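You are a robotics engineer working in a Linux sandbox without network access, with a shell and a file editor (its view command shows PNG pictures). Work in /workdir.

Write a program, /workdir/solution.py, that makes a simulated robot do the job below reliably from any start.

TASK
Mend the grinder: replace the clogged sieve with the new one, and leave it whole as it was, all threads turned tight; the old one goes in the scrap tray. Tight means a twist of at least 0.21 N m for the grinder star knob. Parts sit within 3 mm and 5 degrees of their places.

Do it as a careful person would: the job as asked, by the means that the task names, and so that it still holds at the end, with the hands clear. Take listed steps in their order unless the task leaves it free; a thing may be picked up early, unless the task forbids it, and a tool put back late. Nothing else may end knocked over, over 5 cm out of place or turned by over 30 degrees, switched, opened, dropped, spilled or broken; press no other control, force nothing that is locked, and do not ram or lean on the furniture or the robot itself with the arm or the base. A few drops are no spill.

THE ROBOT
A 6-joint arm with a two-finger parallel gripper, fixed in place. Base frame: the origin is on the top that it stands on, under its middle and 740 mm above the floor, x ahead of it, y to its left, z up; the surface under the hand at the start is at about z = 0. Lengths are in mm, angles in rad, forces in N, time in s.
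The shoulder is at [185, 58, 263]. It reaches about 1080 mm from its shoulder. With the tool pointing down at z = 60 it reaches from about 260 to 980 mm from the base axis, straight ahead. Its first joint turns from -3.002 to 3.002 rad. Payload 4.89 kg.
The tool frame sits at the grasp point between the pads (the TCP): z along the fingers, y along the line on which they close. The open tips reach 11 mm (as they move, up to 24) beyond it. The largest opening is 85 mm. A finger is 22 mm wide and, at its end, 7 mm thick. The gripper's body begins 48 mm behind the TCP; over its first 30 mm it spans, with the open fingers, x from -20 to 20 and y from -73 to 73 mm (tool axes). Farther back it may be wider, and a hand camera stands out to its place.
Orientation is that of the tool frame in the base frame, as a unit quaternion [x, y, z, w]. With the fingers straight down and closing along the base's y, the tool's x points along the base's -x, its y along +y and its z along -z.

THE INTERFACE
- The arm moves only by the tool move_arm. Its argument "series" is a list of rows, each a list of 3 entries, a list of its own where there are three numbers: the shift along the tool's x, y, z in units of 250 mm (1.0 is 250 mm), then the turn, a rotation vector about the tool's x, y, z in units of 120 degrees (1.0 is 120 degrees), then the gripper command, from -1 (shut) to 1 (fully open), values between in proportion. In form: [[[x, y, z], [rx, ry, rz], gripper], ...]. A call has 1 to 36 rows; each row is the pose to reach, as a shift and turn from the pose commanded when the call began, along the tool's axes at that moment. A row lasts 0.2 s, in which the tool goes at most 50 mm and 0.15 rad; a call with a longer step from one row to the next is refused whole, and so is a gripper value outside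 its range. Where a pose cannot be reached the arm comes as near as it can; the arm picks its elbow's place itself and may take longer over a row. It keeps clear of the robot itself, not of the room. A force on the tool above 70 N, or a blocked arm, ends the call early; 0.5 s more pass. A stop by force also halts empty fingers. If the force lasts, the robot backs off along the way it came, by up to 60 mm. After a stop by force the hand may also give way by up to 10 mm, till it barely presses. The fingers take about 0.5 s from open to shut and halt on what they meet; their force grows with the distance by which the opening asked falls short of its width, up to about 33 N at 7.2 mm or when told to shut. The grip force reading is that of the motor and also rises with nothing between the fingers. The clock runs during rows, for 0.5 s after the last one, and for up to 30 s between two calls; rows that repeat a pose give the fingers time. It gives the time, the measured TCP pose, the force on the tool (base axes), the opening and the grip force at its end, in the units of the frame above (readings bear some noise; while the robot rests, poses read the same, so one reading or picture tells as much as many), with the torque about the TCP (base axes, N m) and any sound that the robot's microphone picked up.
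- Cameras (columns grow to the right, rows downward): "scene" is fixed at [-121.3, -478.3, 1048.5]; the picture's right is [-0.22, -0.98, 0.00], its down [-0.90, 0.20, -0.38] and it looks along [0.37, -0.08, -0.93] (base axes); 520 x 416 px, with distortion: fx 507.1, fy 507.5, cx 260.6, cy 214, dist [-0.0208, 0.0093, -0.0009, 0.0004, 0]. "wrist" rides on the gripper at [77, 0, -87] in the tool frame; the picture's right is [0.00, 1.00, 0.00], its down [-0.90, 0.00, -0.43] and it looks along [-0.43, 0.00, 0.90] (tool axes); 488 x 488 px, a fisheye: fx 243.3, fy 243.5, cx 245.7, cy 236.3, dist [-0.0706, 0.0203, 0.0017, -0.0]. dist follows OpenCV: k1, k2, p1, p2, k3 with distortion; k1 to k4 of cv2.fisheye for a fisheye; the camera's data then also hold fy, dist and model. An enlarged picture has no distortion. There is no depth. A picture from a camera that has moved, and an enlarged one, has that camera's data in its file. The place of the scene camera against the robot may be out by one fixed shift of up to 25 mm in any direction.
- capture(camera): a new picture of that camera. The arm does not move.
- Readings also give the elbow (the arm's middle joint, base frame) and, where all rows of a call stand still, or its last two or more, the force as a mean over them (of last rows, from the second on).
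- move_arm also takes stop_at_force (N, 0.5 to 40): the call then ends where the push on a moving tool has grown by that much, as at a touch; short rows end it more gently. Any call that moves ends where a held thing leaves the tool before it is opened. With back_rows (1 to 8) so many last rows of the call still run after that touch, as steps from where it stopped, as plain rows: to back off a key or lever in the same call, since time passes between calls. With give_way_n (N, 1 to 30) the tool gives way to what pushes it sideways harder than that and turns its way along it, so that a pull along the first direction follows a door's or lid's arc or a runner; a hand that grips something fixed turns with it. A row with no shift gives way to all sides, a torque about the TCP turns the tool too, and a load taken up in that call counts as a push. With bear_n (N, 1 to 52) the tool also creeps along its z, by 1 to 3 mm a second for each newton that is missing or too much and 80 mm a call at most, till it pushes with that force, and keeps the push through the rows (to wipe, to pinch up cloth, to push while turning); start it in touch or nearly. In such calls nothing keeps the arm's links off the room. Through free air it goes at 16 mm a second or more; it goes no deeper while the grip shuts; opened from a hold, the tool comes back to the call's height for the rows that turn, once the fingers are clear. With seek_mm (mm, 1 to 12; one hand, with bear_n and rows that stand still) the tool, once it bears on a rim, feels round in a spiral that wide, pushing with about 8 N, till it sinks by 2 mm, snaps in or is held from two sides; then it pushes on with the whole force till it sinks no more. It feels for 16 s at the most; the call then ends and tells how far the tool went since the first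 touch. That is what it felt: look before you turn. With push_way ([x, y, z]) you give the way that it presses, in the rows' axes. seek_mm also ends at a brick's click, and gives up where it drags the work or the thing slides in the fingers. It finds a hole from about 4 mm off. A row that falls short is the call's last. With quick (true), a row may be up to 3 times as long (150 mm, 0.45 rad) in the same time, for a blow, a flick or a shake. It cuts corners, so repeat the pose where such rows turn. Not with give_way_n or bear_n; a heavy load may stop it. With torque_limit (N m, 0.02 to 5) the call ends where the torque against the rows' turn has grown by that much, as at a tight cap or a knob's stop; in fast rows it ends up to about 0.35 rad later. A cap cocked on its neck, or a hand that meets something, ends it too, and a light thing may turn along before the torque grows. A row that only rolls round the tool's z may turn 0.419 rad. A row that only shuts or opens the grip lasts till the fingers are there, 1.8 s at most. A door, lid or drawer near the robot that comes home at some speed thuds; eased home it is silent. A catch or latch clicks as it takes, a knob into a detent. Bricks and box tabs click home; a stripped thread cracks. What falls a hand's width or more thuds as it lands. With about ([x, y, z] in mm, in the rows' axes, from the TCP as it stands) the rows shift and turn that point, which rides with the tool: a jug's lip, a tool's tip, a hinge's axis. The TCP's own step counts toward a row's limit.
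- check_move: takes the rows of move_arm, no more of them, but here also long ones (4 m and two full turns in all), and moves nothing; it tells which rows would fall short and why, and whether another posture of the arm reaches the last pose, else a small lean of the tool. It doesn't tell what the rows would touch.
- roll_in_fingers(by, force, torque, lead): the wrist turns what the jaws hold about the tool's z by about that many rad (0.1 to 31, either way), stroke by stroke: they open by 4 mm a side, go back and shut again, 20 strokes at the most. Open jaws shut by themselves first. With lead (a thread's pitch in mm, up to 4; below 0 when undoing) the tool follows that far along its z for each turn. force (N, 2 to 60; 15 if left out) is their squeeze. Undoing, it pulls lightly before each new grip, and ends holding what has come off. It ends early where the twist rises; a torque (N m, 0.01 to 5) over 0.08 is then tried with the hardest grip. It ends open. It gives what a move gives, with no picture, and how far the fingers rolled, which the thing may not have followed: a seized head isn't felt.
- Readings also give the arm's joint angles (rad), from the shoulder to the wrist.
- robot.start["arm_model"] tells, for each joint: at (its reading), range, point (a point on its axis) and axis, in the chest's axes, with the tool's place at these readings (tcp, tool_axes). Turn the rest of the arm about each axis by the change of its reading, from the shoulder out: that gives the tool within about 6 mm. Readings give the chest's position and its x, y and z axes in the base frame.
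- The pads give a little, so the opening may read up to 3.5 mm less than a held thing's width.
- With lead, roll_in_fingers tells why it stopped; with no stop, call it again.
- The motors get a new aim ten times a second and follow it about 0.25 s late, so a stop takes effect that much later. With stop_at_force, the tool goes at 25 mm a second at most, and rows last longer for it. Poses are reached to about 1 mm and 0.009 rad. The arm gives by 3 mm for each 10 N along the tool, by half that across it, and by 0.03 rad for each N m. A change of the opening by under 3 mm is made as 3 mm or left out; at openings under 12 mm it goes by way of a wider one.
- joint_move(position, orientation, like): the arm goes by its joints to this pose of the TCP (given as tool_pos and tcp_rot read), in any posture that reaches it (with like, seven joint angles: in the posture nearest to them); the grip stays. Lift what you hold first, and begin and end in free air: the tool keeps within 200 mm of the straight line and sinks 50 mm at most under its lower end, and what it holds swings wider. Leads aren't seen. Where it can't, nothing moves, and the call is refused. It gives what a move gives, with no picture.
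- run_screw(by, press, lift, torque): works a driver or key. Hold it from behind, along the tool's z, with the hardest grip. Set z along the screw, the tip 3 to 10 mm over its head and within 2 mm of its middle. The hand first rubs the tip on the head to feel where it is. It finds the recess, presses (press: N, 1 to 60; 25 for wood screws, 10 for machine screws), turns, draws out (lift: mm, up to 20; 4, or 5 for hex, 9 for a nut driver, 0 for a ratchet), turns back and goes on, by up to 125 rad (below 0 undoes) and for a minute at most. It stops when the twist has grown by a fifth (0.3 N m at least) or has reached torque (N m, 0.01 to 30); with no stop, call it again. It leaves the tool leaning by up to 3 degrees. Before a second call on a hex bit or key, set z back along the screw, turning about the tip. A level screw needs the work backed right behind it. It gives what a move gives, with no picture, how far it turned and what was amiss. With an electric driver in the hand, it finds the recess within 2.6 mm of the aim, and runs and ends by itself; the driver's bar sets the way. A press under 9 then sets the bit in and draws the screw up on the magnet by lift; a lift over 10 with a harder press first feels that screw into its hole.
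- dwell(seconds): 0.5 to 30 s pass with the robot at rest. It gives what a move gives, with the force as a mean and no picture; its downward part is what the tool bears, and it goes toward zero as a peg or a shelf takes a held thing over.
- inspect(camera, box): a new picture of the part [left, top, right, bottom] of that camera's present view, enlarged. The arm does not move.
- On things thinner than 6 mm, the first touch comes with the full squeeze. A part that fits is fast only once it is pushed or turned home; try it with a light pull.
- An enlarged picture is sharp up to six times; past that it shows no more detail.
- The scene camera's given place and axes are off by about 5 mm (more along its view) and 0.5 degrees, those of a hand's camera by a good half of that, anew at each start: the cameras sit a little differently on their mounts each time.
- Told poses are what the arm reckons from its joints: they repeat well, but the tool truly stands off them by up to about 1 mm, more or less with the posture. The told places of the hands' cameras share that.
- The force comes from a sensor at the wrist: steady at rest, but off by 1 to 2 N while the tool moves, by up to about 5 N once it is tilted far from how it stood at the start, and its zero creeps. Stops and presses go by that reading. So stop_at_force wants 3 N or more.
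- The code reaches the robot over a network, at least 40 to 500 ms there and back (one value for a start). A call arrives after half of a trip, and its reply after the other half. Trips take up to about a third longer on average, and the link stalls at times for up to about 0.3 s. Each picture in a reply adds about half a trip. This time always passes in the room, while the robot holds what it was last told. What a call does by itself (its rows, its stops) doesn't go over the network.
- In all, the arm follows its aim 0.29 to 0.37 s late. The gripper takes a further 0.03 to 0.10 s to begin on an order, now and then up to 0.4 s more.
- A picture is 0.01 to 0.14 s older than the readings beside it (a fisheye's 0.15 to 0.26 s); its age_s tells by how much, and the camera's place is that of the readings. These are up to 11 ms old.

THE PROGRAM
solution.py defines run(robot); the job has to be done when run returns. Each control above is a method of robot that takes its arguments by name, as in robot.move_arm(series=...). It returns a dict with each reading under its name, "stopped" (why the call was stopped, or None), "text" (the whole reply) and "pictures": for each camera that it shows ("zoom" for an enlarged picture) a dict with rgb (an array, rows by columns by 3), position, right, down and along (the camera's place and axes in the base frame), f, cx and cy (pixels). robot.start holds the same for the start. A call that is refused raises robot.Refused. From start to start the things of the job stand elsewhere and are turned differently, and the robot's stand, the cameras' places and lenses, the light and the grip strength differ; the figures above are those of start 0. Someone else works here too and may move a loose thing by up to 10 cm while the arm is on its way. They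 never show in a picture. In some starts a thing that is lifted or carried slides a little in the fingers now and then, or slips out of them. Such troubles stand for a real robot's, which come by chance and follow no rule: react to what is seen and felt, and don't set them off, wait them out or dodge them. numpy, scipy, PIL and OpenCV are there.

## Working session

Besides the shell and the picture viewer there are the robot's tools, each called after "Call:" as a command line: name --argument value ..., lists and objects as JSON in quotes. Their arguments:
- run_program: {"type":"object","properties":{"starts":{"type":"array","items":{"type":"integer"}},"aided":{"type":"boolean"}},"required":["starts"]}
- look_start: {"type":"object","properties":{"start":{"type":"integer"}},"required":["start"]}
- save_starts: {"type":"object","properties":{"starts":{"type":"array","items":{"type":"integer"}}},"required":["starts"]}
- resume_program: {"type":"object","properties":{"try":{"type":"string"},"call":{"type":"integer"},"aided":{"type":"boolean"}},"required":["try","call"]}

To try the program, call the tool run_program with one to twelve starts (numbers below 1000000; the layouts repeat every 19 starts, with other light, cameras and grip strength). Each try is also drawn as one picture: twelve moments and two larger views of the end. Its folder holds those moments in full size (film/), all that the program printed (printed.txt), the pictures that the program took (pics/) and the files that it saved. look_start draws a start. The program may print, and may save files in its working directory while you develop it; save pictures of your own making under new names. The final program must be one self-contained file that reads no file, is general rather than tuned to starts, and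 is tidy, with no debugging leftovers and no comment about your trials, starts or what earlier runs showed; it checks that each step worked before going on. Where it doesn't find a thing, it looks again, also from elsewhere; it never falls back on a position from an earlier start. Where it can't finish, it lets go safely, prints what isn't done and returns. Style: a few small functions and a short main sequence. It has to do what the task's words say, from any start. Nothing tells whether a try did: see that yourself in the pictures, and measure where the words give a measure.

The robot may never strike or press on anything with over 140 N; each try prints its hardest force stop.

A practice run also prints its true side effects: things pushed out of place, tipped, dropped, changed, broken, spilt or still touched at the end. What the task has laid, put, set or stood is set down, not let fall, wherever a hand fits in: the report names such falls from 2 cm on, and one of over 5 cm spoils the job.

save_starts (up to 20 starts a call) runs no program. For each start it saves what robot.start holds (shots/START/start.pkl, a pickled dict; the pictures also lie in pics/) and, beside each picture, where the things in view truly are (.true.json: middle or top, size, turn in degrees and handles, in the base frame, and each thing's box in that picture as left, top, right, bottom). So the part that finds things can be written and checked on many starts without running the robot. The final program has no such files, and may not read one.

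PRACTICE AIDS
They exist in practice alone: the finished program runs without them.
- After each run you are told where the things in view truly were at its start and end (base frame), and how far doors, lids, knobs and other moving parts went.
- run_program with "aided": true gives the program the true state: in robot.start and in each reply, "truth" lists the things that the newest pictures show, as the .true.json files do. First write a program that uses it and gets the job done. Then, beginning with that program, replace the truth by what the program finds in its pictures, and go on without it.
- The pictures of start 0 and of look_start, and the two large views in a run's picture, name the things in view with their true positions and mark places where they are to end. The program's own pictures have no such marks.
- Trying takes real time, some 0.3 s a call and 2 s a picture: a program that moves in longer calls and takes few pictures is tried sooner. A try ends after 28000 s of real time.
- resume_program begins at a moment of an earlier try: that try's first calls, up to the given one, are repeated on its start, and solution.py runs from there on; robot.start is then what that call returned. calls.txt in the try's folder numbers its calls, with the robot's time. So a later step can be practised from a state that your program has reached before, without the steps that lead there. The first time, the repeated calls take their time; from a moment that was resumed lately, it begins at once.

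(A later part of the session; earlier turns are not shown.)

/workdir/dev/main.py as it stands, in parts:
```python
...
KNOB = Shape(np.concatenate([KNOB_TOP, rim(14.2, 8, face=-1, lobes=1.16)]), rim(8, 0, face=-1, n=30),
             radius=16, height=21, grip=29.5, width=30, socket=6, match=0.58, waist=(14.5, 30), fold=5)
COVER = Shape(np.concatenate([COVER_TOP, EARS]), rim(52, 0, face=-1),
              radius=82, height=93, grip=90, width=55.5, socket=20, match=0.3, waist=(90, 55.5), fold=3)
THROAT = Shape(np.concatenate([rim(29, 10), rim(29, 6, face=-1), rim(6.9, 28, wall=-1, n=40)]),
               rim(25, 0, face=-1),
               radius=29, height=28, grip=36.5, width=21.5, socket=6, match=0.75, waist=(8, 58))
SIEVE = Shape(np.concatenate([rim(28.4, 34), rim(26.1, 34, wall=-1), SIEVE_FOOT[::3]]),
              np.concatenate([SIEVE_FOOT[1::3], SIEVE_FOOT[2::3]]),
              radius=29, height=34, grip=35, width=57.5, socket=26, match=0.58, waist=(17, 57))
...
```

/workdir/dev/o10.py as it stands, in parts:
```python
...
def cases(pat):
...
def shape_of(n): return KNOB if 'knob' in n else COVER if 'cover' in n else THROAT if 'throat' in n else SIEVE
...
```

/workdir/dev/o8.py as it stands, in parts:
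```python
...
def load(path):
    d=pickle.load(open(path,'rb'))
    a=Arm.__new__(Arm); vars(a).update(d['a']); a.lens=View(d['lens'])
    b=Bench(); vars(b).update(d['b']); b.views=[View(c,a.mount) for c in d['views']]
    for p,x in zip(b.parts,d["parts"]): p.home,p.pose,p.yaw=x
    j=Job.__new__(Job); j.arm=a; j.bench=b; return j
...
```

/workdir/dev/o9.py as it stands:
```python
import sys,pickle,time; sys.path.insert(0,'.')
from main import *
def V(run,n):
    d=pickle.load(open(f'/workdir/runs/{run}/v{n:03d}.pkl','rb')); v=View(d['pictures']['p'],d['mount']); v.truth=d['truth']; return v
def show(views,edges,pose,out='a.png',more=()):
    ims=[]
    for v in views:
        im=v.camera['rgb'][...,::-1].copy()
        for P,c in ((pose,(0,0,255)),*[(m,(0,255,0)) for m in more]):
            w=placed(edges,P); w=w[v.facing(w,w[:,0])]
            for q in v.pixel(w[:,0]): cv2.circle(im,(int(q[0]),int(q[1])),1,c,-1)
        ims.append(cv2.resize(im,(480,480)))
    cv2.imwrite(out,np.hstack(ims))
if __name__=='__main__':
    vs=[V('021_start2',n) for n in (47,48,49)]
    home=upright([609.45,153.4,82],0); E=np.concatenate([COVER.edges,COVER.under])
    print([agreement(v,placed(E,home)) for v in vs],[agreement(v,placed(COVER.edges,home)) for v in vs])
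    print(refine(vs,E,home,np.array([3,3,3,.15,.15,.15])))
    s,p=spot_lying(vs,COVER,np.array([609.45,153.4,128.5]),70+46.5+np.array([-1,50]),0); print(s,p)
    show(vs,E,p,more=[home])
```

Call:
run_program --starts '[0,2,5,7,8,11,13,14,15,17,1,10]' --aided true

```text
start 0: the program ran to its end; ended at 1228 s after 529 calls; force stops 0; side effects: none; picture: runs/023_start0/film.png
truly, at the start (base frame, mm): new sieve middle [400.0, -652.0, 17.0], turned 114.0 degrees; feed throat middle [253.0, -610.0, 124.0], turned -90.0 degrees; grinder cover middle [268.0, -610.0, 128.0], turned -90.0 degrees; grinder star knob middle [323.0, -610.0, 101.0], turned -90.0 degrees; grinder star knob middle [218.0, -549.0, 101.0], turned -90.0 degrees; grinder star knob middle [218.0, -671.0, 101.0], turned -90.0 degrees; scrap tray top [248.0, -870.0, 4.0], turned -90.0 degrees; leaflet middle [474.0, -296.0, 133.0], turned -97.0 degrees
truly, at the end (base frame, mm): new sieve middle [400.0, -652.0, 17.0], turned 114.0 degrees; feed throat middle [210.0, -479.0, 14.0], turned -104.0 degrees; grinder cover middle [67.0, -670.0, 46.0], turned -90.0 degrees; grinder star knob middle [424.0, -580.0, 11.0], turned -114.0 degrees; grinder star knob middle [113.0, -551.0, 11.0], turned 57.0 degrees; grinder star knob middle [201.0, -751.0, 11.0], turned 32.0 degrees; clogged sieve middle [509.0, -760.0, 17.0], turned -118.0 degrees; scrap tray middle [248.0, -870.0, 14.0], turned -90.0 degrees
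DROP feed throat at [-131, -44, 38] -> [([-132, -44, 14], 0)]
1208 #516 tip a pose is out of reach
1215 #520 survey a pose is out of reach
1218 #522 recover a pose is out of reach
1222 #524 recover a pose is out of reach
1226 #527 survey a pose is out of reach
Stopped because a pose is out of reach. Not done: take off the feed throat; scrap the clogged sieve; fit the new sieve; fit the feed throat; fit the cover; fasten the star knob 1; fasten the star knob 2; fasten the star knob 3
1228 #529 withdraw a pose is out of reach
.py", line 501, in go
    return self.follow([(pose, self.opening) for pose in way + way[-1:]], **options)
           ~~~~~~~~~~~^^^^^^^^^^^^^^^^^^^^^^^^^^^^^^^^^^^^^^^^^^^^^^^^^^^^^^^^^^^^^^
  File "solution.py", line 1327, in _follow
    return _fo(s,way,**o)
  File "solution.py", line 494, in follow
    raise Mishap(stopped or "a pose is out of reach")
<run_path>.Mishap: a pose is out of reach

end 1228.3 calls 529 real 509

start 2: the program ran to its end; ended at 1443 s after 574 calls; force stops 0; side effects: none; picture: runs/023_start2/film.png
truly, at the start (base frame, mm): new sieve middle [481.0, 88.0, 17.0], turned -158.0 degrees; feed throat middle [610.0, 153.0, 124.0], turned 0.0 degrees; grinder cover middle [610.0, 168.0, 128.0], turned 0.0 degrees; grinder star knob middle [610.0, 223.0, 101.0], turned 0.0 degrees; grinder star knob middle [549.0, 118.0, 101.0], turned 0.0 degrees; grinder star knob middle [671.0, 118.0, 101.0], turned 0.0 degrees; scrap tray top [870.0, 148.0, 4.0], turned 0.0 degrees; leaflet middle [353.0, 369.0, 133.0], turned -1.0 degrees
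truly, at the end (base frame, mm): new sieve middle [481.0, 88.0, 17.0], turned -158.0 degrees; feed throat middle [610.0, 153.0, 124.0], turned 0.0 degrees; grinder cover middle [567.0, -90.0, 44.0], turned -58.0 degrees; grinder star knob middle [700.0, 384.0, 11.0], turned 102.0 degrees; grinder star knob middle [550.0, 14.0, 11.0], turned 136.0 degrees; grinder star knob middle [737.0, 106.0, 11.0], turned 180.0 degrees; clogged sieve middle [610.0, 153.0, 99.0], turned 0.0 degrees; scrap tray top [870.0, 148.0, 4.0], turned 0.0 degrees; scrap tray middle [870.0, 148.0, 14.0], turned 0.0 degrees
DROP star knob 2 at [50, 120, 84] -> [([90, 231, 11], 0)]
DROP star knob 3 at [141, -49, 45] -> [([128, -47, 11], 0)]
DROP cover at [45, -129, 116] -> [([-42, -244, 44], 116)]
1413 #572 hunt the cover was not found
Stopped because the cover was not found. Not done: take off the cover; take off the feed throat; scrap the clogged sieve; fit the new sieve; fit the feed throat; fit the cover; fasten the star knob 1; fasten the star knob 2; fasten the star knob 3
end 1443.2 calls 574 real 913

start 5: the program ran to its end; ended at 966 s after 406 calls; force stops 0; side effects: none; picture: runs/023_start5/film.png
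truly, at the start (base frame, mm): new sieve middle [292.0, -298.0, 17.0], turned -119.0 degrees; feed throat middle [253.0, -610.0, 124.0], turned -90.0 degrees; grinder cover middle [268.0, -610.0, 128.0], turned -90.0 degrees; grinder star knob middle [323.0, -610.0, 101.0], turned -90.0 degrees; grinder star knob middle [218.0, -549.0, 101.0], turned -90.0 degrees; grinder star knob middle [218.0, -671.0, 101.0], turned -90.0 degrees; scrap tray top [248.0, -870.0, 4.0], turned -90.0 degrees; leaflet middle [513.0, -439.0, 133.0], turned -90.0 degrees
truly, at the end (base frame, mm): new sieve middle [292.0, -298.0, 17.0], turned -119.0 degrees; feed throat middle [105.0, -609.0, 14.0], turned -50.0 degrees; grinder cover middle [-82.0, -778.0, 46.0], turned -90.0 degrees; grinder star knob middle [394.0, -717.0, 11.0], turned -120.0 degrees; grinder star knob middle [203.0, -470.0, 11.0], turned -78.0 degrees; grinder star knob middle [205.0, -749.0, 11.0], turned -4.0 degrees; clogged sieve middle [247.0, -870.0, 21.0], turned -91.0 degrees; scrap tray top [248.0, -870.0, 4.0], turned -90.0 degrees; scrap tray middle [248.0, -870.0, 14.0], turned -90.0 degrees
944 #389 survey a pose is out of reach
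948 #392 survey a pose is out of reach
952 #395 survey a pose is out of reach
956 #398 survey a pose is out of reach
959 #401 survey a pose is out of reach
963 #404 survey a pose is out of reach
Stopped because a pose is out of reach. Not done: scrap the clogged sieve; fit the new sieve; fit the feed throat; fit the cover; fasten the star knob 1; fasten the star knob 2; fasten the star knob 3
end 966.0 calls 406 real 377

start 7: the program ran to its end; ended at 1840 s after 831 calls; force stops 0; side effects: none; picture: runs/023_start7/film.png
truly, at the start (base frame, mm): new sieve middle [385.0, -624.0, 17.0], turned 53.0 degrees; feed throat middle [203.0, -560.0, 124.0], turned -90.0 degrees; grinder cover middle [218.0, -560.0, 128.0], turned -90.0 degrees; grinder star knob middle [273.0, -560.0, 101.0], turned -90.0 degrees; grinder star knob middle [168.0, -499.0, 101.0], turned -90.0 degrees; grinder star knob middle [168.0, -621.0, 101.0], turned -90.0 degrees; scrap tray top [198.0, -820.0, 4.0], turned -90.0 degrees
truly, at the end (base frame, mm): feed throat middle [203.0, -560.0, 124.0], turned -91.0 degrees; grinder cover middle [218.0, -561.0, 128.0], turned -90.0 degrees; grinder star knob middle [333.0, -678.0, 11.0], turned 7.0 degrees; grinder star knob middle [305.0, -331.0, 15.0], turned 179.0 degrees; grinder star knob middle [155.0, -700.0, 11.0], turned 75.0 degrees; clogged sieve middle [196.0, -820.0, 21.0], turned -89.0 degrees; scrap tray top [198.0, -820.0, 4.0], turned -90.0 degrees; leaflet middle [426.0, -275.0, 133.0], turned -89.0 degrees; scrap tray middle [198.0, -820.0, 14.0], turned -90.0 degrees
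DROP star knob 1 at [-93, -41, 104] -> [([-228, 101, 15], 90)]
1826 #829 hunt the star knob 1 was not found
Stopped because the star knob 1 was not found. Not done: fasten the star knob 1; fasten the star knob 2; fasten the star knob 3
end 1840.0 calls 831 real 809

start 8: the program ran to its end; ended at 1002 s after 387 calls; force stops 0; side effects: none; picture: runs/023_start8/film.png
truly, at the start (base frame, mm): new sieve middle [279.0, -405.0, 17.0], turned 109.0 degrees; feed throat middle [253.0, -610.0, 124.0], turned -90.0 degrees; grinder cover middle [268.0, -610.0, 128.0], turned -90.0 degrees; grinder star knob middle [323.0, -610.0, 101.0], turned -90.0 degrees; grinder star knob middle [218.0, -549.0, 101.0], turned -90.0 degrees; grinder star knob middle [218.0, -671.0, 101.0], turned -90.0 degrees; scrap tray top [248.0, -870.0, 4.0], turned -90.0 degrees; leaflet middle [542.0, -397.0, 133.0], turned -89.0 degrees
truly, at the end (base frame, mm): new sieve middle [279.0, -405.0, 17.0], turned 109.0 degrees; feed throat middle [103.0, -712.0, 14.0], turned -50.0 degrees; grinder cover middle [68.0, -610.0, 46.0], turned -90.0 degrees; grinder star knob middle [393.0, -669.0, 11.0], turned -30.0 degrees; grinder star knob middle [203.0, -470.0, 11.0], turned -11.0 degrees; grinder star knob middle [203.0, -750.0, 11.0], turned 43.0 degrees; clogged sieve middle [246.0, -872.0, 21.0], turned -90.0 degrees; scrap tray top [248.0, -870.0, 4.0], turned -90.0 degrees; scrap tray middle [248.0, -870.0, 14.0], turned -90.0 degrees
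978 #370 survey a pose is out of reach
982 #373 survey a pose is out of reach
986 #376 survey a pose is out of reach
990 #379 survey a pose is out of reach
994 #382 survey a pose is out of reach
998 #385 survey a pose is out of reach
Stopped because a pose is out of reach. Not done: scrap the clogged sieve; fit the new sieve; fit the feed throat; fit the cover; fasten the star knob 1; fasten the star knob 2; fasten the star knob 3
end 1001.4 calls 387 real 391

start 11: the program ran to its end; ended at 2934 s after 1309 calls; force stops 0; side effects: none; picture: runs/023_start11/film.png
truly, at the start (base frame, mm): new sieve middle [394.0, -642.0, 17.0], turned 118.0 degrees; grinder cover middle [218.0, -560.0, 128.0], turned -90.0 degrees; grinder star knob middle [273.0, -560.0, 101.0], turned -90.0 degrees; grinder star knob middle [168.0, -499.0, 101.0], turned -90.0 degrees; grinder star knob middle [168.0, -621.0, 101.0], turned -90.0 degrees; scrap tray top [198.0, -820.0, 4.0], turned -90.0 degrees; leaflet middle [430.0, -226.0, 133.0], turned -78.0 degrees
truly, at the end (base frame, mm): feed throat middle [203.0, -561.0, 124.0], turned -68.0 degrees; grinder cover middle [218.0, -561.0, 128.0], turned -90.0 degrees; grinder star knob middle [273.0, -560.0, 100.0], turned 9.0 degrees; grinder star knob middle [168.0, -499.0, 100.0], turned 8.0 degrees; grinder star knob middle [154.0, -701.0, 13.0], turned 93.0 degrees; clogged sieve middle [196.0, -822.0, 21.0], turned -90.0 degrees; scrap tray top [198.0, -820.0, 4.0], turned -90.0 degrees; scrap tray middle [198.0, -820.0, 14.0], turned -90.0 degrees
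DROP new sieve at [65, 150, 39] -> [([71, 167, 17], 0)]
DROP feed throat at [-13, -75, 96] -> [([-23, -126, 14], 0)]
DROP cover at [53, -180, 49] -> [([50, -176, 46], 0)]
DROP star knob 1 at [-108, -44, 103] -> [([-122, -47, 11], 0)]
DROP star knob 2 at [0, 113, 45] -> [([0, 128, 11], 0)]
DROP star knob 3 at [128, -47, 45] -> [([142, -48, 13], 46)]
2532 #1084 tip the fingers met something above the star knob 3
2630 #1136 tip the fingers met something above the star knob 3
2728 #1191 tip the fingers met something above the star knob 3
2826 #1243 tip the fingers met something above the star knob 3
2930 #1307 tip the fingers met something above the star knob 3
Stopped because the fingers met something above the star knob 3. Not done: fasten the star knob 3
end 2934.2 calls 1309 real 1117

start 13: the program ran to its end; ended at 1700 s after 746 calls; force stops 0; side effects: gm cover on the floor; picture: runs/023_start13/film.png
truly, at the start (base frame, mm): new sieve middle [438.0, -609.0, 17.0], turned -25.0 degrees; feed throat middle [203.0, -560.0, 124.0], turned -90.0 degrees; grinder cover middle [218.0, -560.0, 128.0], turned -90.0 degrees; grinder star knob middle [273.0, -560.0, 101.0], turned -90.0 degrees; grinder star knob middle [168.0, -499.0, 101.0], turned -90.0 degrees; grinder star knob middle [168.0, -621.0, 101.0], turned -90.0 degrees; scrap tray top [198.0, -820.0, 4.0], turned -90.0 degrees; test strip box middle [528.0, 320.0, 50.0], turned -83.0 degrees; leaflet middle [341.0, -244.0, 133.0], turned -102.0 degrees
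truly, at the end (base frame, mm): new sieve middle [203.0, -560.0, 99.0], turned -25.0 degrees; feed throat middle [203.0, -560.0, 124.0], turned -74.0 degrees; grinder cover middle [-597.0, -502.0, -694.0], turned 126.0 degrees; grinder star knob middle [374.0, -548.0, 11.0], turned 151.0 degrees; grinder star knob middle [123.0, -421.0, 11.0], turned -78.0 degrees; grinder star knob middle [156.0, -699.0, 11.0], turned -7.0 degrees; clogged sieve middle [197.0, -821.0, 21.0], turned -90.0 degrees; scrap tray top [198.0, -820.0, 4.0], turned -90.0 degrees; scrap tray middle [198.0, -820.0, 14.0], turned -90.0 degrees
DROP feed throat at [-37, -135, 84] -> [([-38, -143, 14], 0)]
DROP cover at [0, 1, 152] -> [([-59, -800, -694], 0)]
1673 #744 hunt the cover was not found
Stopped because the cover was not found. Not done: fit the cover; fasten the star knob 1; fasten the star knob 2; fasten the star knob 3
end 1700.1 calls 746 real 929

start 14: the program ran to its end; ended at 2223 s after 969 calls; force stops 0; side effects: none; picture: runs/023_start14/film.png
truly, at the start (base frame, mm): new sieve middle [506.0, -494.0, 17.0], turned 96.0 degrees; feed throat middle [540.0, -252.0, 124.0], turned -45.0 degrees; grinder cover middle [550.0, -242.0, 128.0], turned -45.0 degrees; grinder star knob middle [589.0, -203.0, 101.0], turned -45.0 degrees; grinder star knob middle [472.0, -234.0, 101.0], turned -45.0 degrees; grinder star knob middle [558.0, -320.0, 101.0], turned -45.0 degrees; scrap tray top [720.0, -440.0, 4.0], turned -45.0 degrees; leaflet middle [512.0, 117.0, 133.0], turned -39.0 degrees
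truly, at the end (base frame, mm): feed throat middle [540.0, -253.0, 124.0], turned -57.0 degrees; grinder cover middle [550.0, -242.0, 128.0], turned -45.0 degrees; grinder star knob middle [649.0, -171.0, 11.0], turned 26.0 degrees; grinder star knob middle [205.0, -227.0, 15.0], turned 176.0 degrees; grinder star knob middle [599.0, -392.0, 11.0], turned 147.0 degrees; clogged sieve middle [720.0, -442.0, 21.0], turned -45.0 degrees; scrap tray top [720.0, -440.0, 4.0], turned -45.0 degrees
DROP new sieve at [74, -97, 96] -> [([92, -119, 17], 0)]
DROP feed throat at [-114, 40, 96] -> [([-139, 47, 14], 0)]
DROP cover at [-5, -175, 83] -> [([-3, -172, 46], 0)]
DROP star knob 1 at [-62, -36, 140] -> [([-254, -218, 15], 90)]
1845 #787 tip the star knob 1 is out of reach
1937 #832 tip the star knob 1 is out of reach
2028 #877 tip the star knob 1 is out of reach
2120 #922 tip the star knob 1 is out of reach
2211 #967 tip the star knob 1 is out of reach
Stopped because the star knob 1 is out of reach. Not done: fasten the star knob 1; fasten the star knob 2; fasten the star knob 3
end 2223.2 calls 969 real 900

start 15: the program ran to its end; ended at 2384 s after 1030 calls; force stops 0; side effects: gm cover on the floor; picture: runs/023_start15/film.png
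truly, at the start (base frame, mm): new sieve middle [809.0, -212.0, 17.0], turned -12.0 degrees; grinder cover middle [590.0, -268.0, 128.0], turned -180.0 degrees; grinder star knob middle [590.0, -323.0, 101.0], turned -180.0 degrees; grinder star knob middle [651.0, -218.0, 101.0], turned -180.0 degrees; grinder star knob middle [529.0, -218.0, 101.0], turned -180.0 degrees; scrap tray top [330.0, -248.0, 4.0], turned -180.0 degrees; scrap tray middle [330.0, -248.0, 14.0], turned -180.0 degrees
truly, at the end (base frame, mm): new sieve middle [590.0, -254.0, 99.0], turned -56.0 degrees; feed throat middle [590.0, -254.0, 124.0], turned 99.0 degrees; grinder star knob middle [589.0, -421.0, 11.0], turned -88.0 degrees; grinder star knob middle [730.0, -172.0, 11.0], turned -110.0 degrees; grinder star knob middle [450.0, -201.0, 11.0], turned -69.0 degrees; clogged sieve middle [329.0, -248.0, 21.0], turned -110.0 degrees; scrap tray top [330.0, -248.0, 4.0], turned -180.0 degrees; scrap tray middle [330.0, -248.0, 14.0], turned -180.0 degrees
DROP clogged sieve at [169, -5, 51] -> [([158, 6, 17], 0)]
DROP clogged sieve at [170, 4, 42] -> [([159, 6, 17], 0)]
DROP new sieve at [-87, -17, 116] -> [([-331, -57, 17], 0)]
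DROP feed throat at [41, -64, 130] -> [([100, -209, 17], 137)]
DROP cover at [0, -16, 152] -> [([368, -859, -681], 116)]
2354 #1028 hunt the cover was not found
Stopped because the cover was not found. Not done: fit the cover; fasten the star knob 1; fasten the star knob 2; fasten the star knob 3
end 2383.5 calls 1030 real 1138

start 17: the program ran to its end; ended at 1652 s after 708 calls; force stops 0; side effects: none; picture: runs/023_start17/film.png
truly, at the start (base frame, mm): new sieve middle [839.0, -120.0, 17.0], turned 130.0 degrees; feed throat middle [590.0, -253.0, 124.0], turned -180.0 degrees; grinder cover middle [590.0, -268.0, 128.0], turned -180.0 degrees; grinder star knob middle [590.0, -323.0, 101.0], turned -180.0 degrees; grinder star knob middle [651.0, -218.0, 101.0], turned -180.0 degrees; grinder star knob middle [529.0, -218.0, 101.0], turned -180.0 degrees; scrap tray top [330.0, -248.0, 4.0], turned -180.0 degrees
truly, at the end (base frame, mm): new sieve middle [839.0, -120.0, 17.0], turned 130.0 degrees; feed throat middle [721.0, -292.0, 14.0], turned -133.0 degrees; grinder cover middle [589.0, -67.0, 46.0], turned 179.0 degrees; grinder star knob middle [591.0, -421.0, 11.0], turned -134.0 degrees; grinder star knob middle [749.0, -222.0, 11.0], turned 10.0 degrees; grinder star knob middle [451.0, -203.0, 11.0], turned -135.0 degrees; clogged sieve middle [364.0, -441.0, 29.0], turned 73.0 degrees; scrap tray top [330.0, -248.0, 4.0], turned -180.0 degrees; scrap tray middle [330.0, -248.0, 14.0], turned -180.0 degrees
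DROP feed throat at [-87, 27, 96] -> [([-131, 39, 14], 0)]
1248 #475 pick the clogged sieve is not in the fingers
1647 #706 hunt the clogged sieve was not found
Stopped because the clogged sieve was not found. Not done: scrap the clogged sieve; fit the new sieve; fit the feed throat; fit the cover; fasten the star knob 1; fasten the star knob 2; fasten the star knob 3
end 1652.2 calls 708 real 648

start 1: the program ran to its end; ended at 1957 s after 790 calls; force stops 0; side effects: gm cover on the floor; picture: runs/023_start1/film.png
truly, at the start (base frame, mm): new sieve middle [475.0, -111.0, 17.0], turned -14.0 degrees; grinder cover middle [621.0, -242.0, 128.0], turned -45.0 degrees; grinder star knob middle [660.0, -203.0, 101.0], turned -45.0 degrees; grinder star knob middle [543.0, -234.0, 101.0], turned -45.0 degrees; grinder star knob middle [628.0, -320.0, 101.0], turned -45.0 degrees; scrap tray top [791.0, -440.0, 4.0], turned -45.0 degrees; leaflet middle [618.0, 113.0, 133.0], turned -42.0 degrees
truly, at the end (base frame, mm): new sieve middle [609.0, -253.0, 99.0], turned -21.0 degrees; feed throat middle [609.0, -253.0, 124.0], turned -50.0 degrees; grinder star knob middle [729.0, -181.0, 11.0], turned 17.0 degrees; grinder star knob middle [471.0, -193.0, 11.0], turned -159.0 degrees; grinder star knob middle [670.0, -393.0, 11.0], turned 44.0 degrees; clogged sieve middle [790.0, -441.0, 21.0], turned -45.0 degrees; scrap tray top [791.0, -440.0, 4.0], turned -45.0 degrees; scrap tray middle [791.0, -440.0, 14.0], turned -45.0 degrees
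DROP new sieve at [0, 0, 80] -> [([0, 1, 99], 0)]
DROP feed throat at [-82, -135, 84] -> [([-89, -143, 14], 0)]
DROP cover at [4, -111, 154] -> [([-37, -455, -694], 0)]
1926 #788 hunt the cover was not found
Stopped because the cover was not found. Not done: fit the cover; fasten the star knob 1; fasten the star knob 2; fasten the star knob 3
end 1957.2 calls 790 real 1030

start 10: the program ran to its end; ended at 1776 s after 787 calls; force stops 0; side effects: none; picture: runs/023_start10/film.png
truly, at the start (base frame, mm): new sieve middle [307.0, -420.0, 17.0], turned -101.0 degrees; feed throat middle [253.0, -560.0, 124.0], turned -90.0 degrees; grinder cover middle [268.0, -560.0, 128.0], turned -90.0 degrees; grinder star knob middle [323.0, -560.0, 101.0], turned -90.0 degrees; grinder star knob middle [218.0, -499.0, 101.0], turned -90.0 degrees; grinder star knob middle [218.0, -621.0, 101.0], turned -90.0 degrees; scrap tray top [248.0, -820.0, 4.0], turned -90.0 degrees
truly, at the end (base frame, mm): grinder cover middle [268.0, -560.0, 128.0], turned -90.0 degrees; grinder star knob middle [323.0, -560.0, 100.0], turned 90.0 degrees; grinder star knob middle [218.0, -499.0, 100.0], turned 101.0 degrees; grinder star knob middle [67.0, -671.0, 11.0], turned -49.0 degrees; clogged sieve middle [247.0, -821.0, 21.0], turned -90.0 degrees; scrap tray middle [248.0, -821.0, 14.0], turned -90.0 degrees
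DROP star knob 3 at [101, -42, 104] -> [([179, -77, 11], 180)]
1758 #775 tip a pose is out of reach
1765 #779 survey a pose is out of reach
1768 #781 recover a pose is out of reach
1771 #783 recover a pose is out of reach
1773 #785 recover a pose is out of reach
Stopped because a pose is out of reach. Not done: fasten the star knob 3
1776 #787 withdraw a pose is out of reach
.py", line 501, in go
    return self.follow([(pose, self.opening) for pose in way + way[-1:]], **options)
           ~~~~~~~~~~~^^^^^^^^^^^^^^^^^^^^^^^^^^^^^^^^^^^^^^^^^^^^^^^^^^^^^^^^^^^^^^
  File "solution.py", line 1327, in _follow
    return _fo(s,way,**o)
  File "solution.py", line 494, in follow
    raise Mishap(stopped or "a pose is out of reach")
<run_path>.Mishap: a pose is out of reach

end 1776.0 calls 787 real 721
```

```bash
cd /workdir/runs; grep -n -A75 "DROP feed" 023_start0/log.txt | grep -v "truth\|= search\|= refine" | cut -c1-200 | head -70
```

```text
269:  842.9    #324 DROP feed throat at [-131, -44, 38] -> [([-132, -44, 14], 0)]
270-  842.9   ! carry Mishap: test drop
271-  842.9  ! set_down Mishap: test drop
272-  842.9 ! take_off Mishap: test drop
273-  842.9 > recover 
274-  844.6  #325 move  p[210.4, -480.5, 74.2] F[0.1, -1.1, 0.4] T-0.02 w6.6  
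275-  847.7  #326 move {'stop_at_force': 20} p[211.0, -480.3, 123.9] F[0.9, -1.0, -0.4] T-0.05 w6.6  
276-  849.5  #327 move  p[211.0, -480.3, 123.8] F[0.7, -1.0, -0.2] T-0.05 w85.0  
277-  849.5 > take_off  feed throat@<210.3 -480.1 0.0 y-98.1 l0.0>
278-  849.5  > locate  feed throat@<210.3 -480.1 0.0 y-98.1 l0.0>
279-  849.5   > hunt  feed throat@<210.3 -480.1 0.0 y-98.1 l0.0>
280-  849.5    > survey 
284-  871.0    = spot_changes [v41 v42 v43] -> [[250.971, -607.686, 124.0] [214.971, -475.686, 14.0] [238.971, -529.686, 124.0] [-166.029, -661.686, 14.0]] (0s)
285-  871.0    > scrutinize  feed throat@<210.3 -480.1 0.0 y-98.1 l0.0> [250.971, -607.686, 124.0]
289-  890.8     = spot_lying [v48 v49 v50] -> [0.74 <252.7 -610.3 119.6 y-39.2 l7.5>] (9s)
290-  890.8    = scrutinize  -> True
291-  890.8  > stand_up  feed throat@<252.7 -610.3 119.6 y-39.2 l7.5>
292-  890.8   > tip  feed throat@<252.7 -610.3 119.6 y-39.2 l7.5>
293-  890.8    > toppled_grip  feed throat@<252.7 -610.3 119.6 y-39.2 l7.5>
294-  890.8    = toppled_grip  -> [<253.6 -610.7 127.6 y-116.5 l0.0> 58]
295-  890.8    > righting_place  feed throat@<252.7 -610.3 119.6 y-39.2 l7.5>
296-  890.8     #355 check 8 rows: would fall short: row 7, 8 (row 7: joint 3 at its end (1 is at the shoulder); short by 2.0 mm and 0.716 rad; no clear posture reaches the last pose from here; i
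297-  890.8    = righting_place  -> [[443.971, -770.686, 0.0] 0.48]
298-  907.0    #361 move  p[253.4, -610.9, 187.7] F[-0.8, -1.9, 0.4] T-0.03 w75.3  
299-  908.2    #362 move {'stop_at_force': 8} p[253.4, -611.0, 187.7] F[-1.0, -1.9, 0.6] T-0.03 w75.3  
300-  911.7    #363 move {'stop_at_force': 6} p[253.2, -610.2, 127.4] F[0.3, -1.0, 0.7] T-0.02 w75.3  
301-  913.1    #364 move  p[253.3, -610.3, 127.6] F[0.3, -1.7, 0.3] T-0.04 w56.9  
302-  915.3    #365 move {'stop_at_force': 20} p[253.2, -610.7, 157.5] F[0.7, -1.4, -0.6] T-0.03 w56.9  
303-  916.5    > carry  feed throat@<252.7 -610.3 119.6 y-39.2 l7.5> <431.6 -777.1 62.0 y27.3 l0.0> 54
304-  930.7    #370 move {'stop_at_force': 4} p[430.7, -777.2, 47.6] F[0.6, 0.3, -0.9] T-0.05 w56.6 stopped in row 1: the force on the tool changed by as much a 
305-  932.2    #371 move  p[430.7, -777.2, 47.5] F[0.9, 0.6, -1.2] T-0.07 w64.7  
306-  936.3   > locate  feed throat@<437.2 -774.4 0.0 y117.5 l0.0>
307-  936.3    > hunt  feed throat@<437.2 -774.4 0.0 y117.5 l0.0>
308-  936.3     > survey 
312-  956.5     = spot_changes [v41 v42 v43] -> [[481.971, -757.686, 14.0] [253.971, -610.686, 124.0] [535.971, -781.686, 14.0] [214.971, -475.686, 14.0]] (0s)
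313-  956.5     > scrutinize  feed throat@<437.2 -774.4 0.0 y117.5 l0.0> [481.971, -757.686, 14.0]
317-  983.6      = spot_lying [v54 v55 v56] -> [0.72 <481.7 -759.9 37.3 y-49.9 l7.2>] (6s)
318-  983.6     = scrutinize  -> True
319-  983.6   > tip  feed throat@<481.7 -759.9 37.3 y-49.9 l7.2>
320-  983.6    > toppled_grip  feed throat@<481.7 -759.9 37.3 y-49.9 l7.2>
321-  983.6    = toppled_grip  -> [<482.6 -760.4 45.4 y-26.7 l0.0> 58]
322-  983.6    > righting_place  feed throat@<481.7 -759.9 37.3 y-49.9 l7.2>
323-  983.6     #401 check 9 rows: would fall short: row 8, 9 (row 8: joint 3 at its end (1 is at the shoulder); short by 2.0 mm and 0.628 rad; no clear posture reaches the last pose from here; i
324-  983.6    = righting_place  -> [[453.971, -750.686, 0.0] 0.50]
325- 1003.0    #407 move  p[482.6, -759.9, 105.5] F[-0.3, -1.3, 0.3] T-0.01 w74.9  
326- 1004.2    #408 move {'stop_at_force': 8} p[482.6, -759.9, 105.5] F[-0.6, -1.2, 0.2] T-0.01 w74.9  
327- 1007.7    #409 move {'stop_at_force': 6} p[482.6, -759.7, 46.1] F[-0.4, -1.4, 0.0] T-0.02 w74.9  
328- 1009.3    #410 move  p[482.0, -759.6, 46.1] F[0.9, -0.9, 2.9] T-0.02 w57.3  
329- 1011.5    #411 move {'stop_at_force': 20} p[481.9, -759.9, 75.4] F[0.4, -0.9, -0.4] T-0.03 w57.3  
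330- 1012.8    > carry  feed throat@<481.7 -759.9 37.3 y-49.9 l7.2> <441.8 -757.3 63.1 y28.4 l0.0> 54
331- 1020.1    #415 move {'stop_at_force': 4} p[441.5, -756.8, 47.8] F[0.7, 0.4, 0.0] T-0.12 w57.3 stopped in row 1: the force on the tool changed by as much a 
332- 1021.8    #416 move  p[441.5, -756.8, 47.8] F[1.1, 0.6, -0.6] T-0.08 w65.9  
333- 1025.9   > locate  feed throat@<448.3 -753.6 0.0 y-20.2 l0.0>
334- 1025.9    > hunt  feed throat@<448.3 -753.6 0.0 y-20.2 l0.0>
335- 1025.9     > survey 
339- 1045.8     = spot_changes [v41 v42 v43] -> [[484.971, -715.686, 14.0] [253.971, -610.686, 124.0] [541.971, -727.686, 14.0] [214.971, -475.686, 14.0]] (0s)
340- 1045.8     > scrutinize  feed throat@<448.3 -753.6 0.0 y-20.2 l0.0> [484.971, -715.686, 14.0]
344- 1072.9      = spot_lying [v60 v61 v62] -> [0.73 <486.9 -717.3 37.2 y68.6 l7.2>] (7s)
```

```bash
cd /workdir/runs; grep -n -B22 -A50 "! pick Mishap: the clogged" 023_start17/log.txt | grep -v "= search\|= refine" | cut -c1-200 | head -80
```

```text
335- 1190.0 STATE 445 step 7 scrap clogged sieve
336- 1190.0 > scrap  clogged sieve@<589.8 -252.2 82.0 y179.8 l0.0>
337- 1190.0  > survey 
338- 1198.1   view 64 truth [(' throat', [721.0, -292.0, 14.0], -133.0, 0), ('ar knob', [451.0, -203.0, 11.0], -135.0, 0)]
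339- 1206.3   view 65 truth [(' throat', [721.0, -292.0, 14.0], -133.0, 0), ('ar knob', [451.0, -203.0, 11.0], -135.0, 0)]
340- 1214.6   view 66 truth [(' throat', [721.0, -292.0, 14.0], -133.0, 0), ('ar knob', [451.0, -203.0, 11.0], -135.0, 0)]
341- 1224.2  view 67 truth [('ap tray', [330.0, -248.0, 14.0], -180.0, 0), ('ar knob', [451.0, -203.0, 11.0], -135.0, 0)]
342- 1224.2  > locate  clogged sieve@<589.8 -252.2 82.0 y179.8 l0.0>
343- 1224.2   > examine  clogged sieve@<589.8 -252.2 82.0 y179.8 l0.0>
344- 1231.1    view 68 truth [(' throat', [721.0, -292.0, 14.0], -133.0, 0), ('ar knob', [451.0, -203.0, 11.0], -135.0, 0)]
347- 1231.1   = examine  -> True
348- 1231.1  > stand_up  clogged sieve@<589.7 -239.9 83.1 y179.8 l0.0>
349- 1231.1  > pick  clogged sieve@<589.7 -239.9 83.1 y179.8 l0.0>
350- 1231.1   > grasp  clogged sieve@<589.7 -239.9 83.1 y179.8 l0.0> 118.08
351- 1233.4    #467 move  p[590.4, -253.4, 177.2] F[-0.2, 1.1, -0.9] T0.04 w74.8  
352- 1235.5    #468 move {'stop_at_force': 8} p[590.1, -240.9, 163.5] F[-0.2, 1.1, -1.2] T0.02 w74.8  
353- 1243.0    settle 5 miss [0.1, -0.4, 0.4]
354- 1246.2    #474 move {'stop_at_force': 6} p[589.5, -239.6, 117.5] F[0.0, 1.1, -0.2] T0.03 w74.8  
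355- 1246.2    settle 0 miss [0.2, -0.3, 0.6]
356- 1248.1   #475 move  p[589.6, -239.6, 117.7] F[-0.5, 0.3, -0.2] T0.23 w34.0  
357: 1248.1  ! pick Mishap: the clogged sieve is not in the fingers
358- 1248.1 ! scrap Mishap: the clogged sieve is not in the fingers
359- 1248.1 > recover 
360- 1249.8  #476 move  p[589.6, -239.6, 117.5] F[0.2, 1.5, -0.2] T0.02 w41.6  
361- 1253.1  #477 move {'stop_at_force': 20} p[589.5, -239.3, 168.1] F[0.2, 0.5, 0.5] T0.00 w41.6  
362- 1255.0  #478 move  p[589.5, -239.3, 168.0] F[0.2, 0.5, 0.5] T-0.01 w85.3  
363- 1255.0 > scrap  clogged sieve@<589.7 -239.9 83.1 y179.8 l0.0>
364- 1255.0  > survey 
365- 1261.9   view 69 truth [(' throat', [721.0, -292.0, 14.0], -133.0, 0), ('ar knob', [451.0, -203.0, 11.0], -135.0, 0)]
366- 1270.1   view 70 truth [(' throat', [721.0, -292.0, 14.0], -133.0, 0), ('ar knob', [451.0, -203.0, 11.0], -135.0, 0)]
367- 1278.3   view 71 truth [(' throat', [721.0, -292.0, 14.0], -133.0, 0), ('ar knob', [451.0, -203.0, 11.0], -135.0, 0)]
368- 1287.7  view 72 truth [('ap tray', [330.0, -248.0, 14.0], -180.0, 0), ('ar knob', [451.0, -203.0, 11.0], -135.0, 0)]
369- 1287.7  > locate  clogged sieve@<589.7 -239.9 83.1 y179.8 l0.0>
370- 1287.7   > examine  clogged sieve@<589.7 -239.9 83.1 y179.8 l0.0>
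371- 1294.8    view 73 truth [(' throat', [721.0, -292.0, 14.0], -133.0, 0), ('ar knob', [451.0, -203.0, 11.0], -135.0, 0)]
374- 1294.8   = examine  -> False
375- 1294.8   > hunt  clogged sieve@<589.7 -239.9 83.1 y179.8 l0.0>
376- 1294.8    > survey 
377- 1302.1     view 74 truth [(' throat', [721.0, -292.0, 14.0], -133.0, 0), ('ar knob', [451.0, -203.0, 11.0], -135.0, 0)]
378- 1310.3     view 75 truth [(' throat', [721.0, -292.0, 14.0], -133.0, 0), ('ar knob', [451.0, -203.0, 11.0], -135.0, 0)]
379- 1318.5     view 76 truth [(' throat', [721.0, -292.0, 14.0], -133.0, 0), ('ar knob', [451.0, -203.0, 11.0], -135.0, 0)]
381- 1318.5    > examine  clogged sieve@<589.7 -239.9 83.1 y179.8 l0.0> <589.8 -252.2 70.0 y179.8 l0.0>
382- 1329.8     view 77 truth [(' throat', [721.0, -292.0, 14.0], -133.0, 0), ('ar knob', [451.0, -203.0, 11.0], -135.0, 0)]
385- 1329.8    = examine  -> False
386- 1329.8    > examine  clogged sieve@<589.7 -239.9 83.1 y179.8 l0.0> <811.8 -138.2 0.0 y179.8 l0.0>
387- 1337.5     view 78 truth [('w sieve', [839.0, -120.0, 17.0], 130.0, 0), ('ar knob', [749.0, -222.0, 11.0], 10.0, 0)]
390- 1337.5    = examine  -> False
391- 1337.5    > examine  clogged sieve@<589.7 -239.9 83.1 y179.8 l0.0> <358.8 -447.2 0.0 y179.8 l0.0>
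392- 1346.5     view 79 truth [('d sieve', [364.0, -441.0, 29.0], 73.0, 90), ('ap tray', [330.0, -248.0, 14.0], -180.0, 0)]
395- 1346.5    = examine  -> False
396- 1354.3    view 80 truth [(' throat', [721.0, -292.0, 14.0], -133.0, 0), ('ar knob', [451.0, -203.0, 11.0], -135.0, 0)]
397- 1362.9    view 81 truth [(' throat', [721.0, -292.0, 14.0], -133.0, 0), ('ar knob', [451.0, -203.0, 11.0], -135.0, 0)]
398- 1371.6    view 82 truth [(' throat', [721.0, -292.0, 14.0], -133.0, 0), ('ar knob', [451.0, -203.0, 11.0], -135.0, 0)]
400- 1371.6    > examine  clogged sieve@<589.7 -239.9 83.1 y179.8 l0.0> <589.8 -252.2 70.0 y179.8 l0.0>
401- 1382.8     view 83 truth [(' throat', [721.0, -292.0, 14.0], -133.0, 0), ('ar knob', [451.0, -203.0, 11.0], -135.0, 0)]
404- 1382.8    = examine  -> True
405- 1382.8    > examine  clogged sieve@<590.0 -245.6 69.0 y179.8 l0.0>
406- 1388.8     view 84 truth [(' throat', [721.0, -292.0, 14.0], -133.0, 0), ('ar knob', [451.0, -203.0, 11.0], -135.0, 0)]
```

```bash
cd /workdir/dev; cat > o11.py <<'E'
import sys,re,glob,pickle,numpy as np
from o10 import *
for run,(name,yaw,mid),ns,old in cases(sys.argv[1]):
    sh=shape_of(name); key={KNOB:'knob',COVER:'cover',THROAT:'throat',SIEVE:'sieve'}[sh]
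    m=re.match(r'\[(\S+) <(\S+) (\S+) (\S+) y\S+ l(\S+)>',old); c=np.array([float(m[i]) for i in (2,3,4)])
    T=[x for n in ns for x in (pickle.load(open(f'/workdir/runs/{run}/v{n:03d}.pkl','rb'))['truth'] or []) if key in x['name'] and 'centre' in x]
    T.sort(key=lambda x:np.linalg.norm((x['centre']-mid)[:2]))
    d=np.linalg.norm((T[0]['centre']-mid)[:2]) if T else 999
    print(run[9:],ns[0],len(ns),key,m[1],'z',m[4],'l',m[5],'| lead off %d'%d,'tilt',T[0]['tilt'] if T else '-', end=' ;; ' if d>45 else ' <<<\n')
E
python3 o11.py '023*' | sed 's/ ;; /\n/g' | awk '{ if ($0 ~ /<<</ || $5>0.44) print }'
```

```text
0 48 3 throat 0.74 z 119.6 l 7.5 | lead off 135 tilt 0
0 54 3 throat 0.72 z 37.3 l 7.2 | lead off 389 tilt 0
0 60 3 throat 0.73 z 37.2 l 7.2 | lead off 362 tilt 0
0 66 3 throat 0.72 z 37.1 l 7.7 | lead off 378 tilt 0
1 67 3 sieve 0.70 z 116.7 l 0.3 | lead off 8 tilt 0 <<<
1 81 3 throat 0.84 z 0.4 l 0.1 | lead off 20 tilt 0 <<<
10 101 3 knob 0.83 z 21.0 l 0.1 | lead off 5 tilt 180 <<<
11 66 3 sieve 0.89 z 0.8 l 0.1 | lead off 11 tilt 0 <<<
11 82 3 throat 0.84 z 0.7 l 0.0 | lead off 21 tilt 0 <<<
11 98 3 cover 0.72 z -0.1 l 0.1 | lead off 10 tilt 0 <<<
11 114 3 knob 0.76 z 0.5 l 0.8 | lead off 24 tilt 0 <<<
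11 131 3 knob 0.18 z 2.1 l 101.5 | lead off 43 tilt 0 <<<
11 134 3 knob 0.71 z 0.6 l 0.3 | lead off 3 tilt 0 <<<
11 151 3 knob 0.88 z 6.4 l 46.3 | lead off 3 tilt 46 <<<
11 160 3 knob 0.89 z 6.2 l 46.3 | lead off 3 tilt 46 <<<
11 169 3 knob 0.88 z 5.9 l 46.2 | lead off 6 tilt 46 <<<
11 178 3 knob 0.86 z 6.1 l 46.2 | lead off 1 tilt 46 <<<
11 187 3 knob 0.87 z 6.2 l 46.3 | lead off 1 tilt 46 <<<
13 72 3 throat 0.84 z 0.8 l 0.1 | lead off 21 tilt 0 <<<
14 69 3 sieve 0.89 z 34.3 l 0.2 | lead off 2 tilt 0 <<<
14 85 3 throat 0.82 z 1.0 l 0.2 | lead off 12 tilt 0 <<<
14 101 3 cover 0.75 z 0.1 l 0.2 | lead off 12 tilt 0 <<<
14 117 3 knob 0.70 z 15.6 l 90.1 | lead off 7 tilt 90 <<<
14 126 3 knob 0.70 z 15.4 l 90.2 | lead off 7 tilt 90 <<<
14 135 3 knob 0.71 z 15.3 l 90.1 | lead off 5 tilt 90 <<<
14 144 3 knob 0.71 z 15.0 l 90.2 | lead off 7 tilt 90 <<<
14 153 3 knob 0.68 z 15.7 l 90.2 | lead off 3 tilt 90 <<<
15 58 3 sieve 0.91 z 34.3 l 0.0 | lead off 3 tilt 0 <<<
15 69 3 sieve 0.92 z 34.2 l 0.2 | lead off 24 tilt 0 <<<
15 88 3 sieve 0.87 z 34.6 l 0.0 | lead off 13 tilt 0 <<<
15 104 3 throat 0.56 z 26.7 l 142.0 | lead off 23 tilt 137 <<<
15 113 3 throat 0.83 z 0.5 l 0.1 | lead off 12 tilt 0 <<<
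17 48 3 throat 0.75 z 119.0 l 8.6 | lead off 138 tilt 0
17 57 3 throat 0.54 z 99.9 l 10.5 | lead off 138 tilt 0
17 60 3 throat 0.80 z 0.6 l 0.1 | lead off 3 tilt 0 <<<
2 33 3 knob 0.83 z 0.1 l 0.1 | lead off 0 tilt 0 <<<
2 48 3 knob 0.77 z 0.1 l 0.4 | lead off 5 tilt 0 <<<
```

```bash
cd /workdir/runs; grep -A34 "DROP cover" 023_start2/log.txt | grep -v "truth\|= search\|= refine" | cut -c1-200 | tail -18; echo; grep -A44 "DROP star" 023_start7/log.txt | grep -v "truth\|= refine" | cut -c1-220 | tail -26; echo;  grep -A44 "DROP star" 023_start14/log.txt | grep -v "truth\|= refine" | cut -c1-260 | tail -18
```

```text
  958.0  #397 move  p[654.4, 25.0, 206.3] F[-0.1, 0.0, 0.9] T0.01 w8.4  
  960.9  #398 move {'stop_at_force': 20} p[654.4, 25.2, 256.5] F[0.9, 0.1, -0.2] T-0.02 w8.4  
  962.5  #399 move  p[654.5, 25.2, 256.4] F[0.9, 0.0, -0.2] T-0.02 w85.2  
  962.5 > take_off  cover@<654.0 25.0 0.0 y-0.0 l0.0>
  962.5  > locate  cover@<654.0 25.0 0.0 y-0.0 l0.0>
  962.5   > hunt  cover@<654.0 25.0 0.0 y-0.0 l0.0>
  962.5    > survey 
  982.0    = spot_changes [v53 v54 v55] -> [[576.458, -44.475, 46.5] [621.458, 168.525, 116.5] [516.458, -197.475, 46.5] [681.458, -188.475, 46.5]] (0s)
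  982.0    > scrutinize  cover@<654.0 25.0 0.0 y-0.0 l0.0> [576.458, -44.475, 46.5]
 1001.1     = spot_lying [v60 v61 v62] -> [0.22 <589.0 41.9 71.5 y-24.8 l111.0>] (8s)
 1001.1    = scrutinize  -> False
 1001.1    > scrutinize  cover@<654.0 25.0 0.0 y-0.0 l0.0> [621.458, 168.525, 116.5]
 1032.6     = spot_lying [v63 v64 v65] -> [0.23 <623.3 184.9 180.0 y-61.7 l23.8>] (8s)
 1032.6    = scrutinize  -> False
 1032.6    > scrutinize  cover@<654.0 25.0 0.0 y-0.0 l0.0> [516.458, -197.475, 46.5]
 1066.7     = spot_lying [v66 v67 v68] -> [0.19 <543.1 -219.0 28.9 y18.7 l73.2>] (8s)
 1066.7    = scrutinize  -> False
 1066.7    > scrutinize  cover@<654.0 25.0 0.0 y-0.0 l0.0> [681.458, -188.475, 46.5]

 1293.5 ! fasten Mishap: test drop
 1293.5 > recover 
 1295.7  #570 move  p[162.2, -466.4, 133.6] F[0.2, 1.0, 0.6] T-0.06 w7.1  
 1299.0  #571 move {'stop_at_force': 20} p[162.4, -465.9, 184.0] F[0.2, -0.1, 1.1] T-0.08 w7.1  
 1300.9  #572 move  p[162.4, -465.9, 183.9] F[0.4, -0.1, 0.4] T-0.07 w85.1  
 1300.9 > fasten  star knob 1@<162.6 -465.4 0.0 y-124.2 l0.0>
 1300.9  > fit  star knob 1@<162.6 -465.4 0.0 y-124.2 l0.0>
 1300.9   > survey 
 1323.1   > locate  star knob 1@<162.6 -465.4 0.0 y-124.2 l0.0>
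 1323.1    > hunt  star knob 1@<162.6 -465.4 0.0 y-124.2 l0.0>
 1323.1     > survey 
 1342.7     = spot_changes [v74 v75 v76] -> [[170.703, -426.811, 10.5] [308.703, -330.811, 10.5] [173.703, -465.811, 103.5] [140.703, -438.811, 10.5]] (0s)
 1342.7     > scrutinize  star knob 1@<162.6 -465.4 0.0 y-124.2 l0.0> [170.703, -426.811, 10.5]
 1371.3      = spot_lying [v84 v85 v86] -> [0.10 <169.0 -431.7 11.8 y-100.6 l61.0>] (4s)
 1371.3     = scrutinize  -> False
 1371.3     > scrutinize  star knob 1@<162.6 -465.4 0.0 y-124.2 l0.0> [308.703, -330.811, 10.5]
 1371.3      hover refused <308.7 -330.8 121.5 y-12.3 l0.0>
 1371.3      hover refused <308.7 -330.8 121.5 y108.0 l0.0>
 1371.3      hover refused <308.7 -330.8 121.5 y-131.6 l0.0>
 1371.3     = scrutinize  -> False
 1371.3     > scrutinize  star knob 1@<162.6 -465.4 0.0 y-124.2 l0.0> [173.703, -465.811, 103.5]
 1402.6      = spot_lying [v87 v88 v89] -> [0.34 <174.0 -467.9 74.7 y127.9 l104.6>] (9s)
 1402.6     = scrutinize  -> False
 1402.6     > scrutinize  star knob 1@<162.6 -465.4 0.0 y-124.2 l0.0> [140.703, -438.811, 10.5]
 1440.2      = spot_lying [v90 v91 v92] -> [0.26 <155.1 -437.2 11.4 y-147.1 l62.8>] (5s)
 1440.2     = scrutinize  -> False

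 1845.5     = scrutinize  -> True
 1845.5   > stand_up  star knob 1@<203.1 -238.1 15.6 y-4.4 l90.1>
 1845.5    > tip  star knob 1@<203.1 -238.1 15.6 y-4.4 l90.1>
 1845.5     > toppled_grip  star knob 1@<203.1 -238.1 15.6 y-4.4 l90.1>
 1845.5     = toppled_grip  -> [<204.2 -223.7 31.6 y-95.5 l0.0> 30]
 1845.5     > righting_place  star knob 1@<203.1 -238.1 15.6 y-4.4 l90.1>
 1845.5      #785 check 8 rows: would fall short: row 4, 5, 6, 7 (row 4: the arm would meet the robot's body; short by 35.0 mm and 0.087 rad; another posture of the arm reaches the last pose)
 1845.5     = righting_place  -> [[328.87, -353.127, 0.0] 2.41]
 1845.5     #787 check 3 rows: would fall short: row 3 (row 3: the arm would meet the robot's body; short by 17.0 mm and 0.0 rad; no clear posture reaches the last pose from here; it does wit
 1845.5     hover refused <204.2 -223.7 91.6 y-95.5 l0.0>
 1845.5    ! tip Mishap: the star knob 1 is out of reach
 1845.5   ! stand_up Mishap: the star knob 1 is out of reach
 1845.5  ! fit Mishap: the star knob 1 is out of reach
 1845.5 ! fasten Mishap: the star knob 1 is out of reach
 1845.5 > recover 
 1858.5  #789 move {'stop_at_force': 20} p[212.4, -222.9, 171.3] F[0.9, -0.5, 1.2] T0.03 w85.3  
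 1859.9 > fasten  star knob 1@<203.1 -238.1 15.6 y-4.4 l90.1>
 1859.9  > fit  star knob 1@<203.1 -238.1 15.6 y-4.4 l90.1>
```

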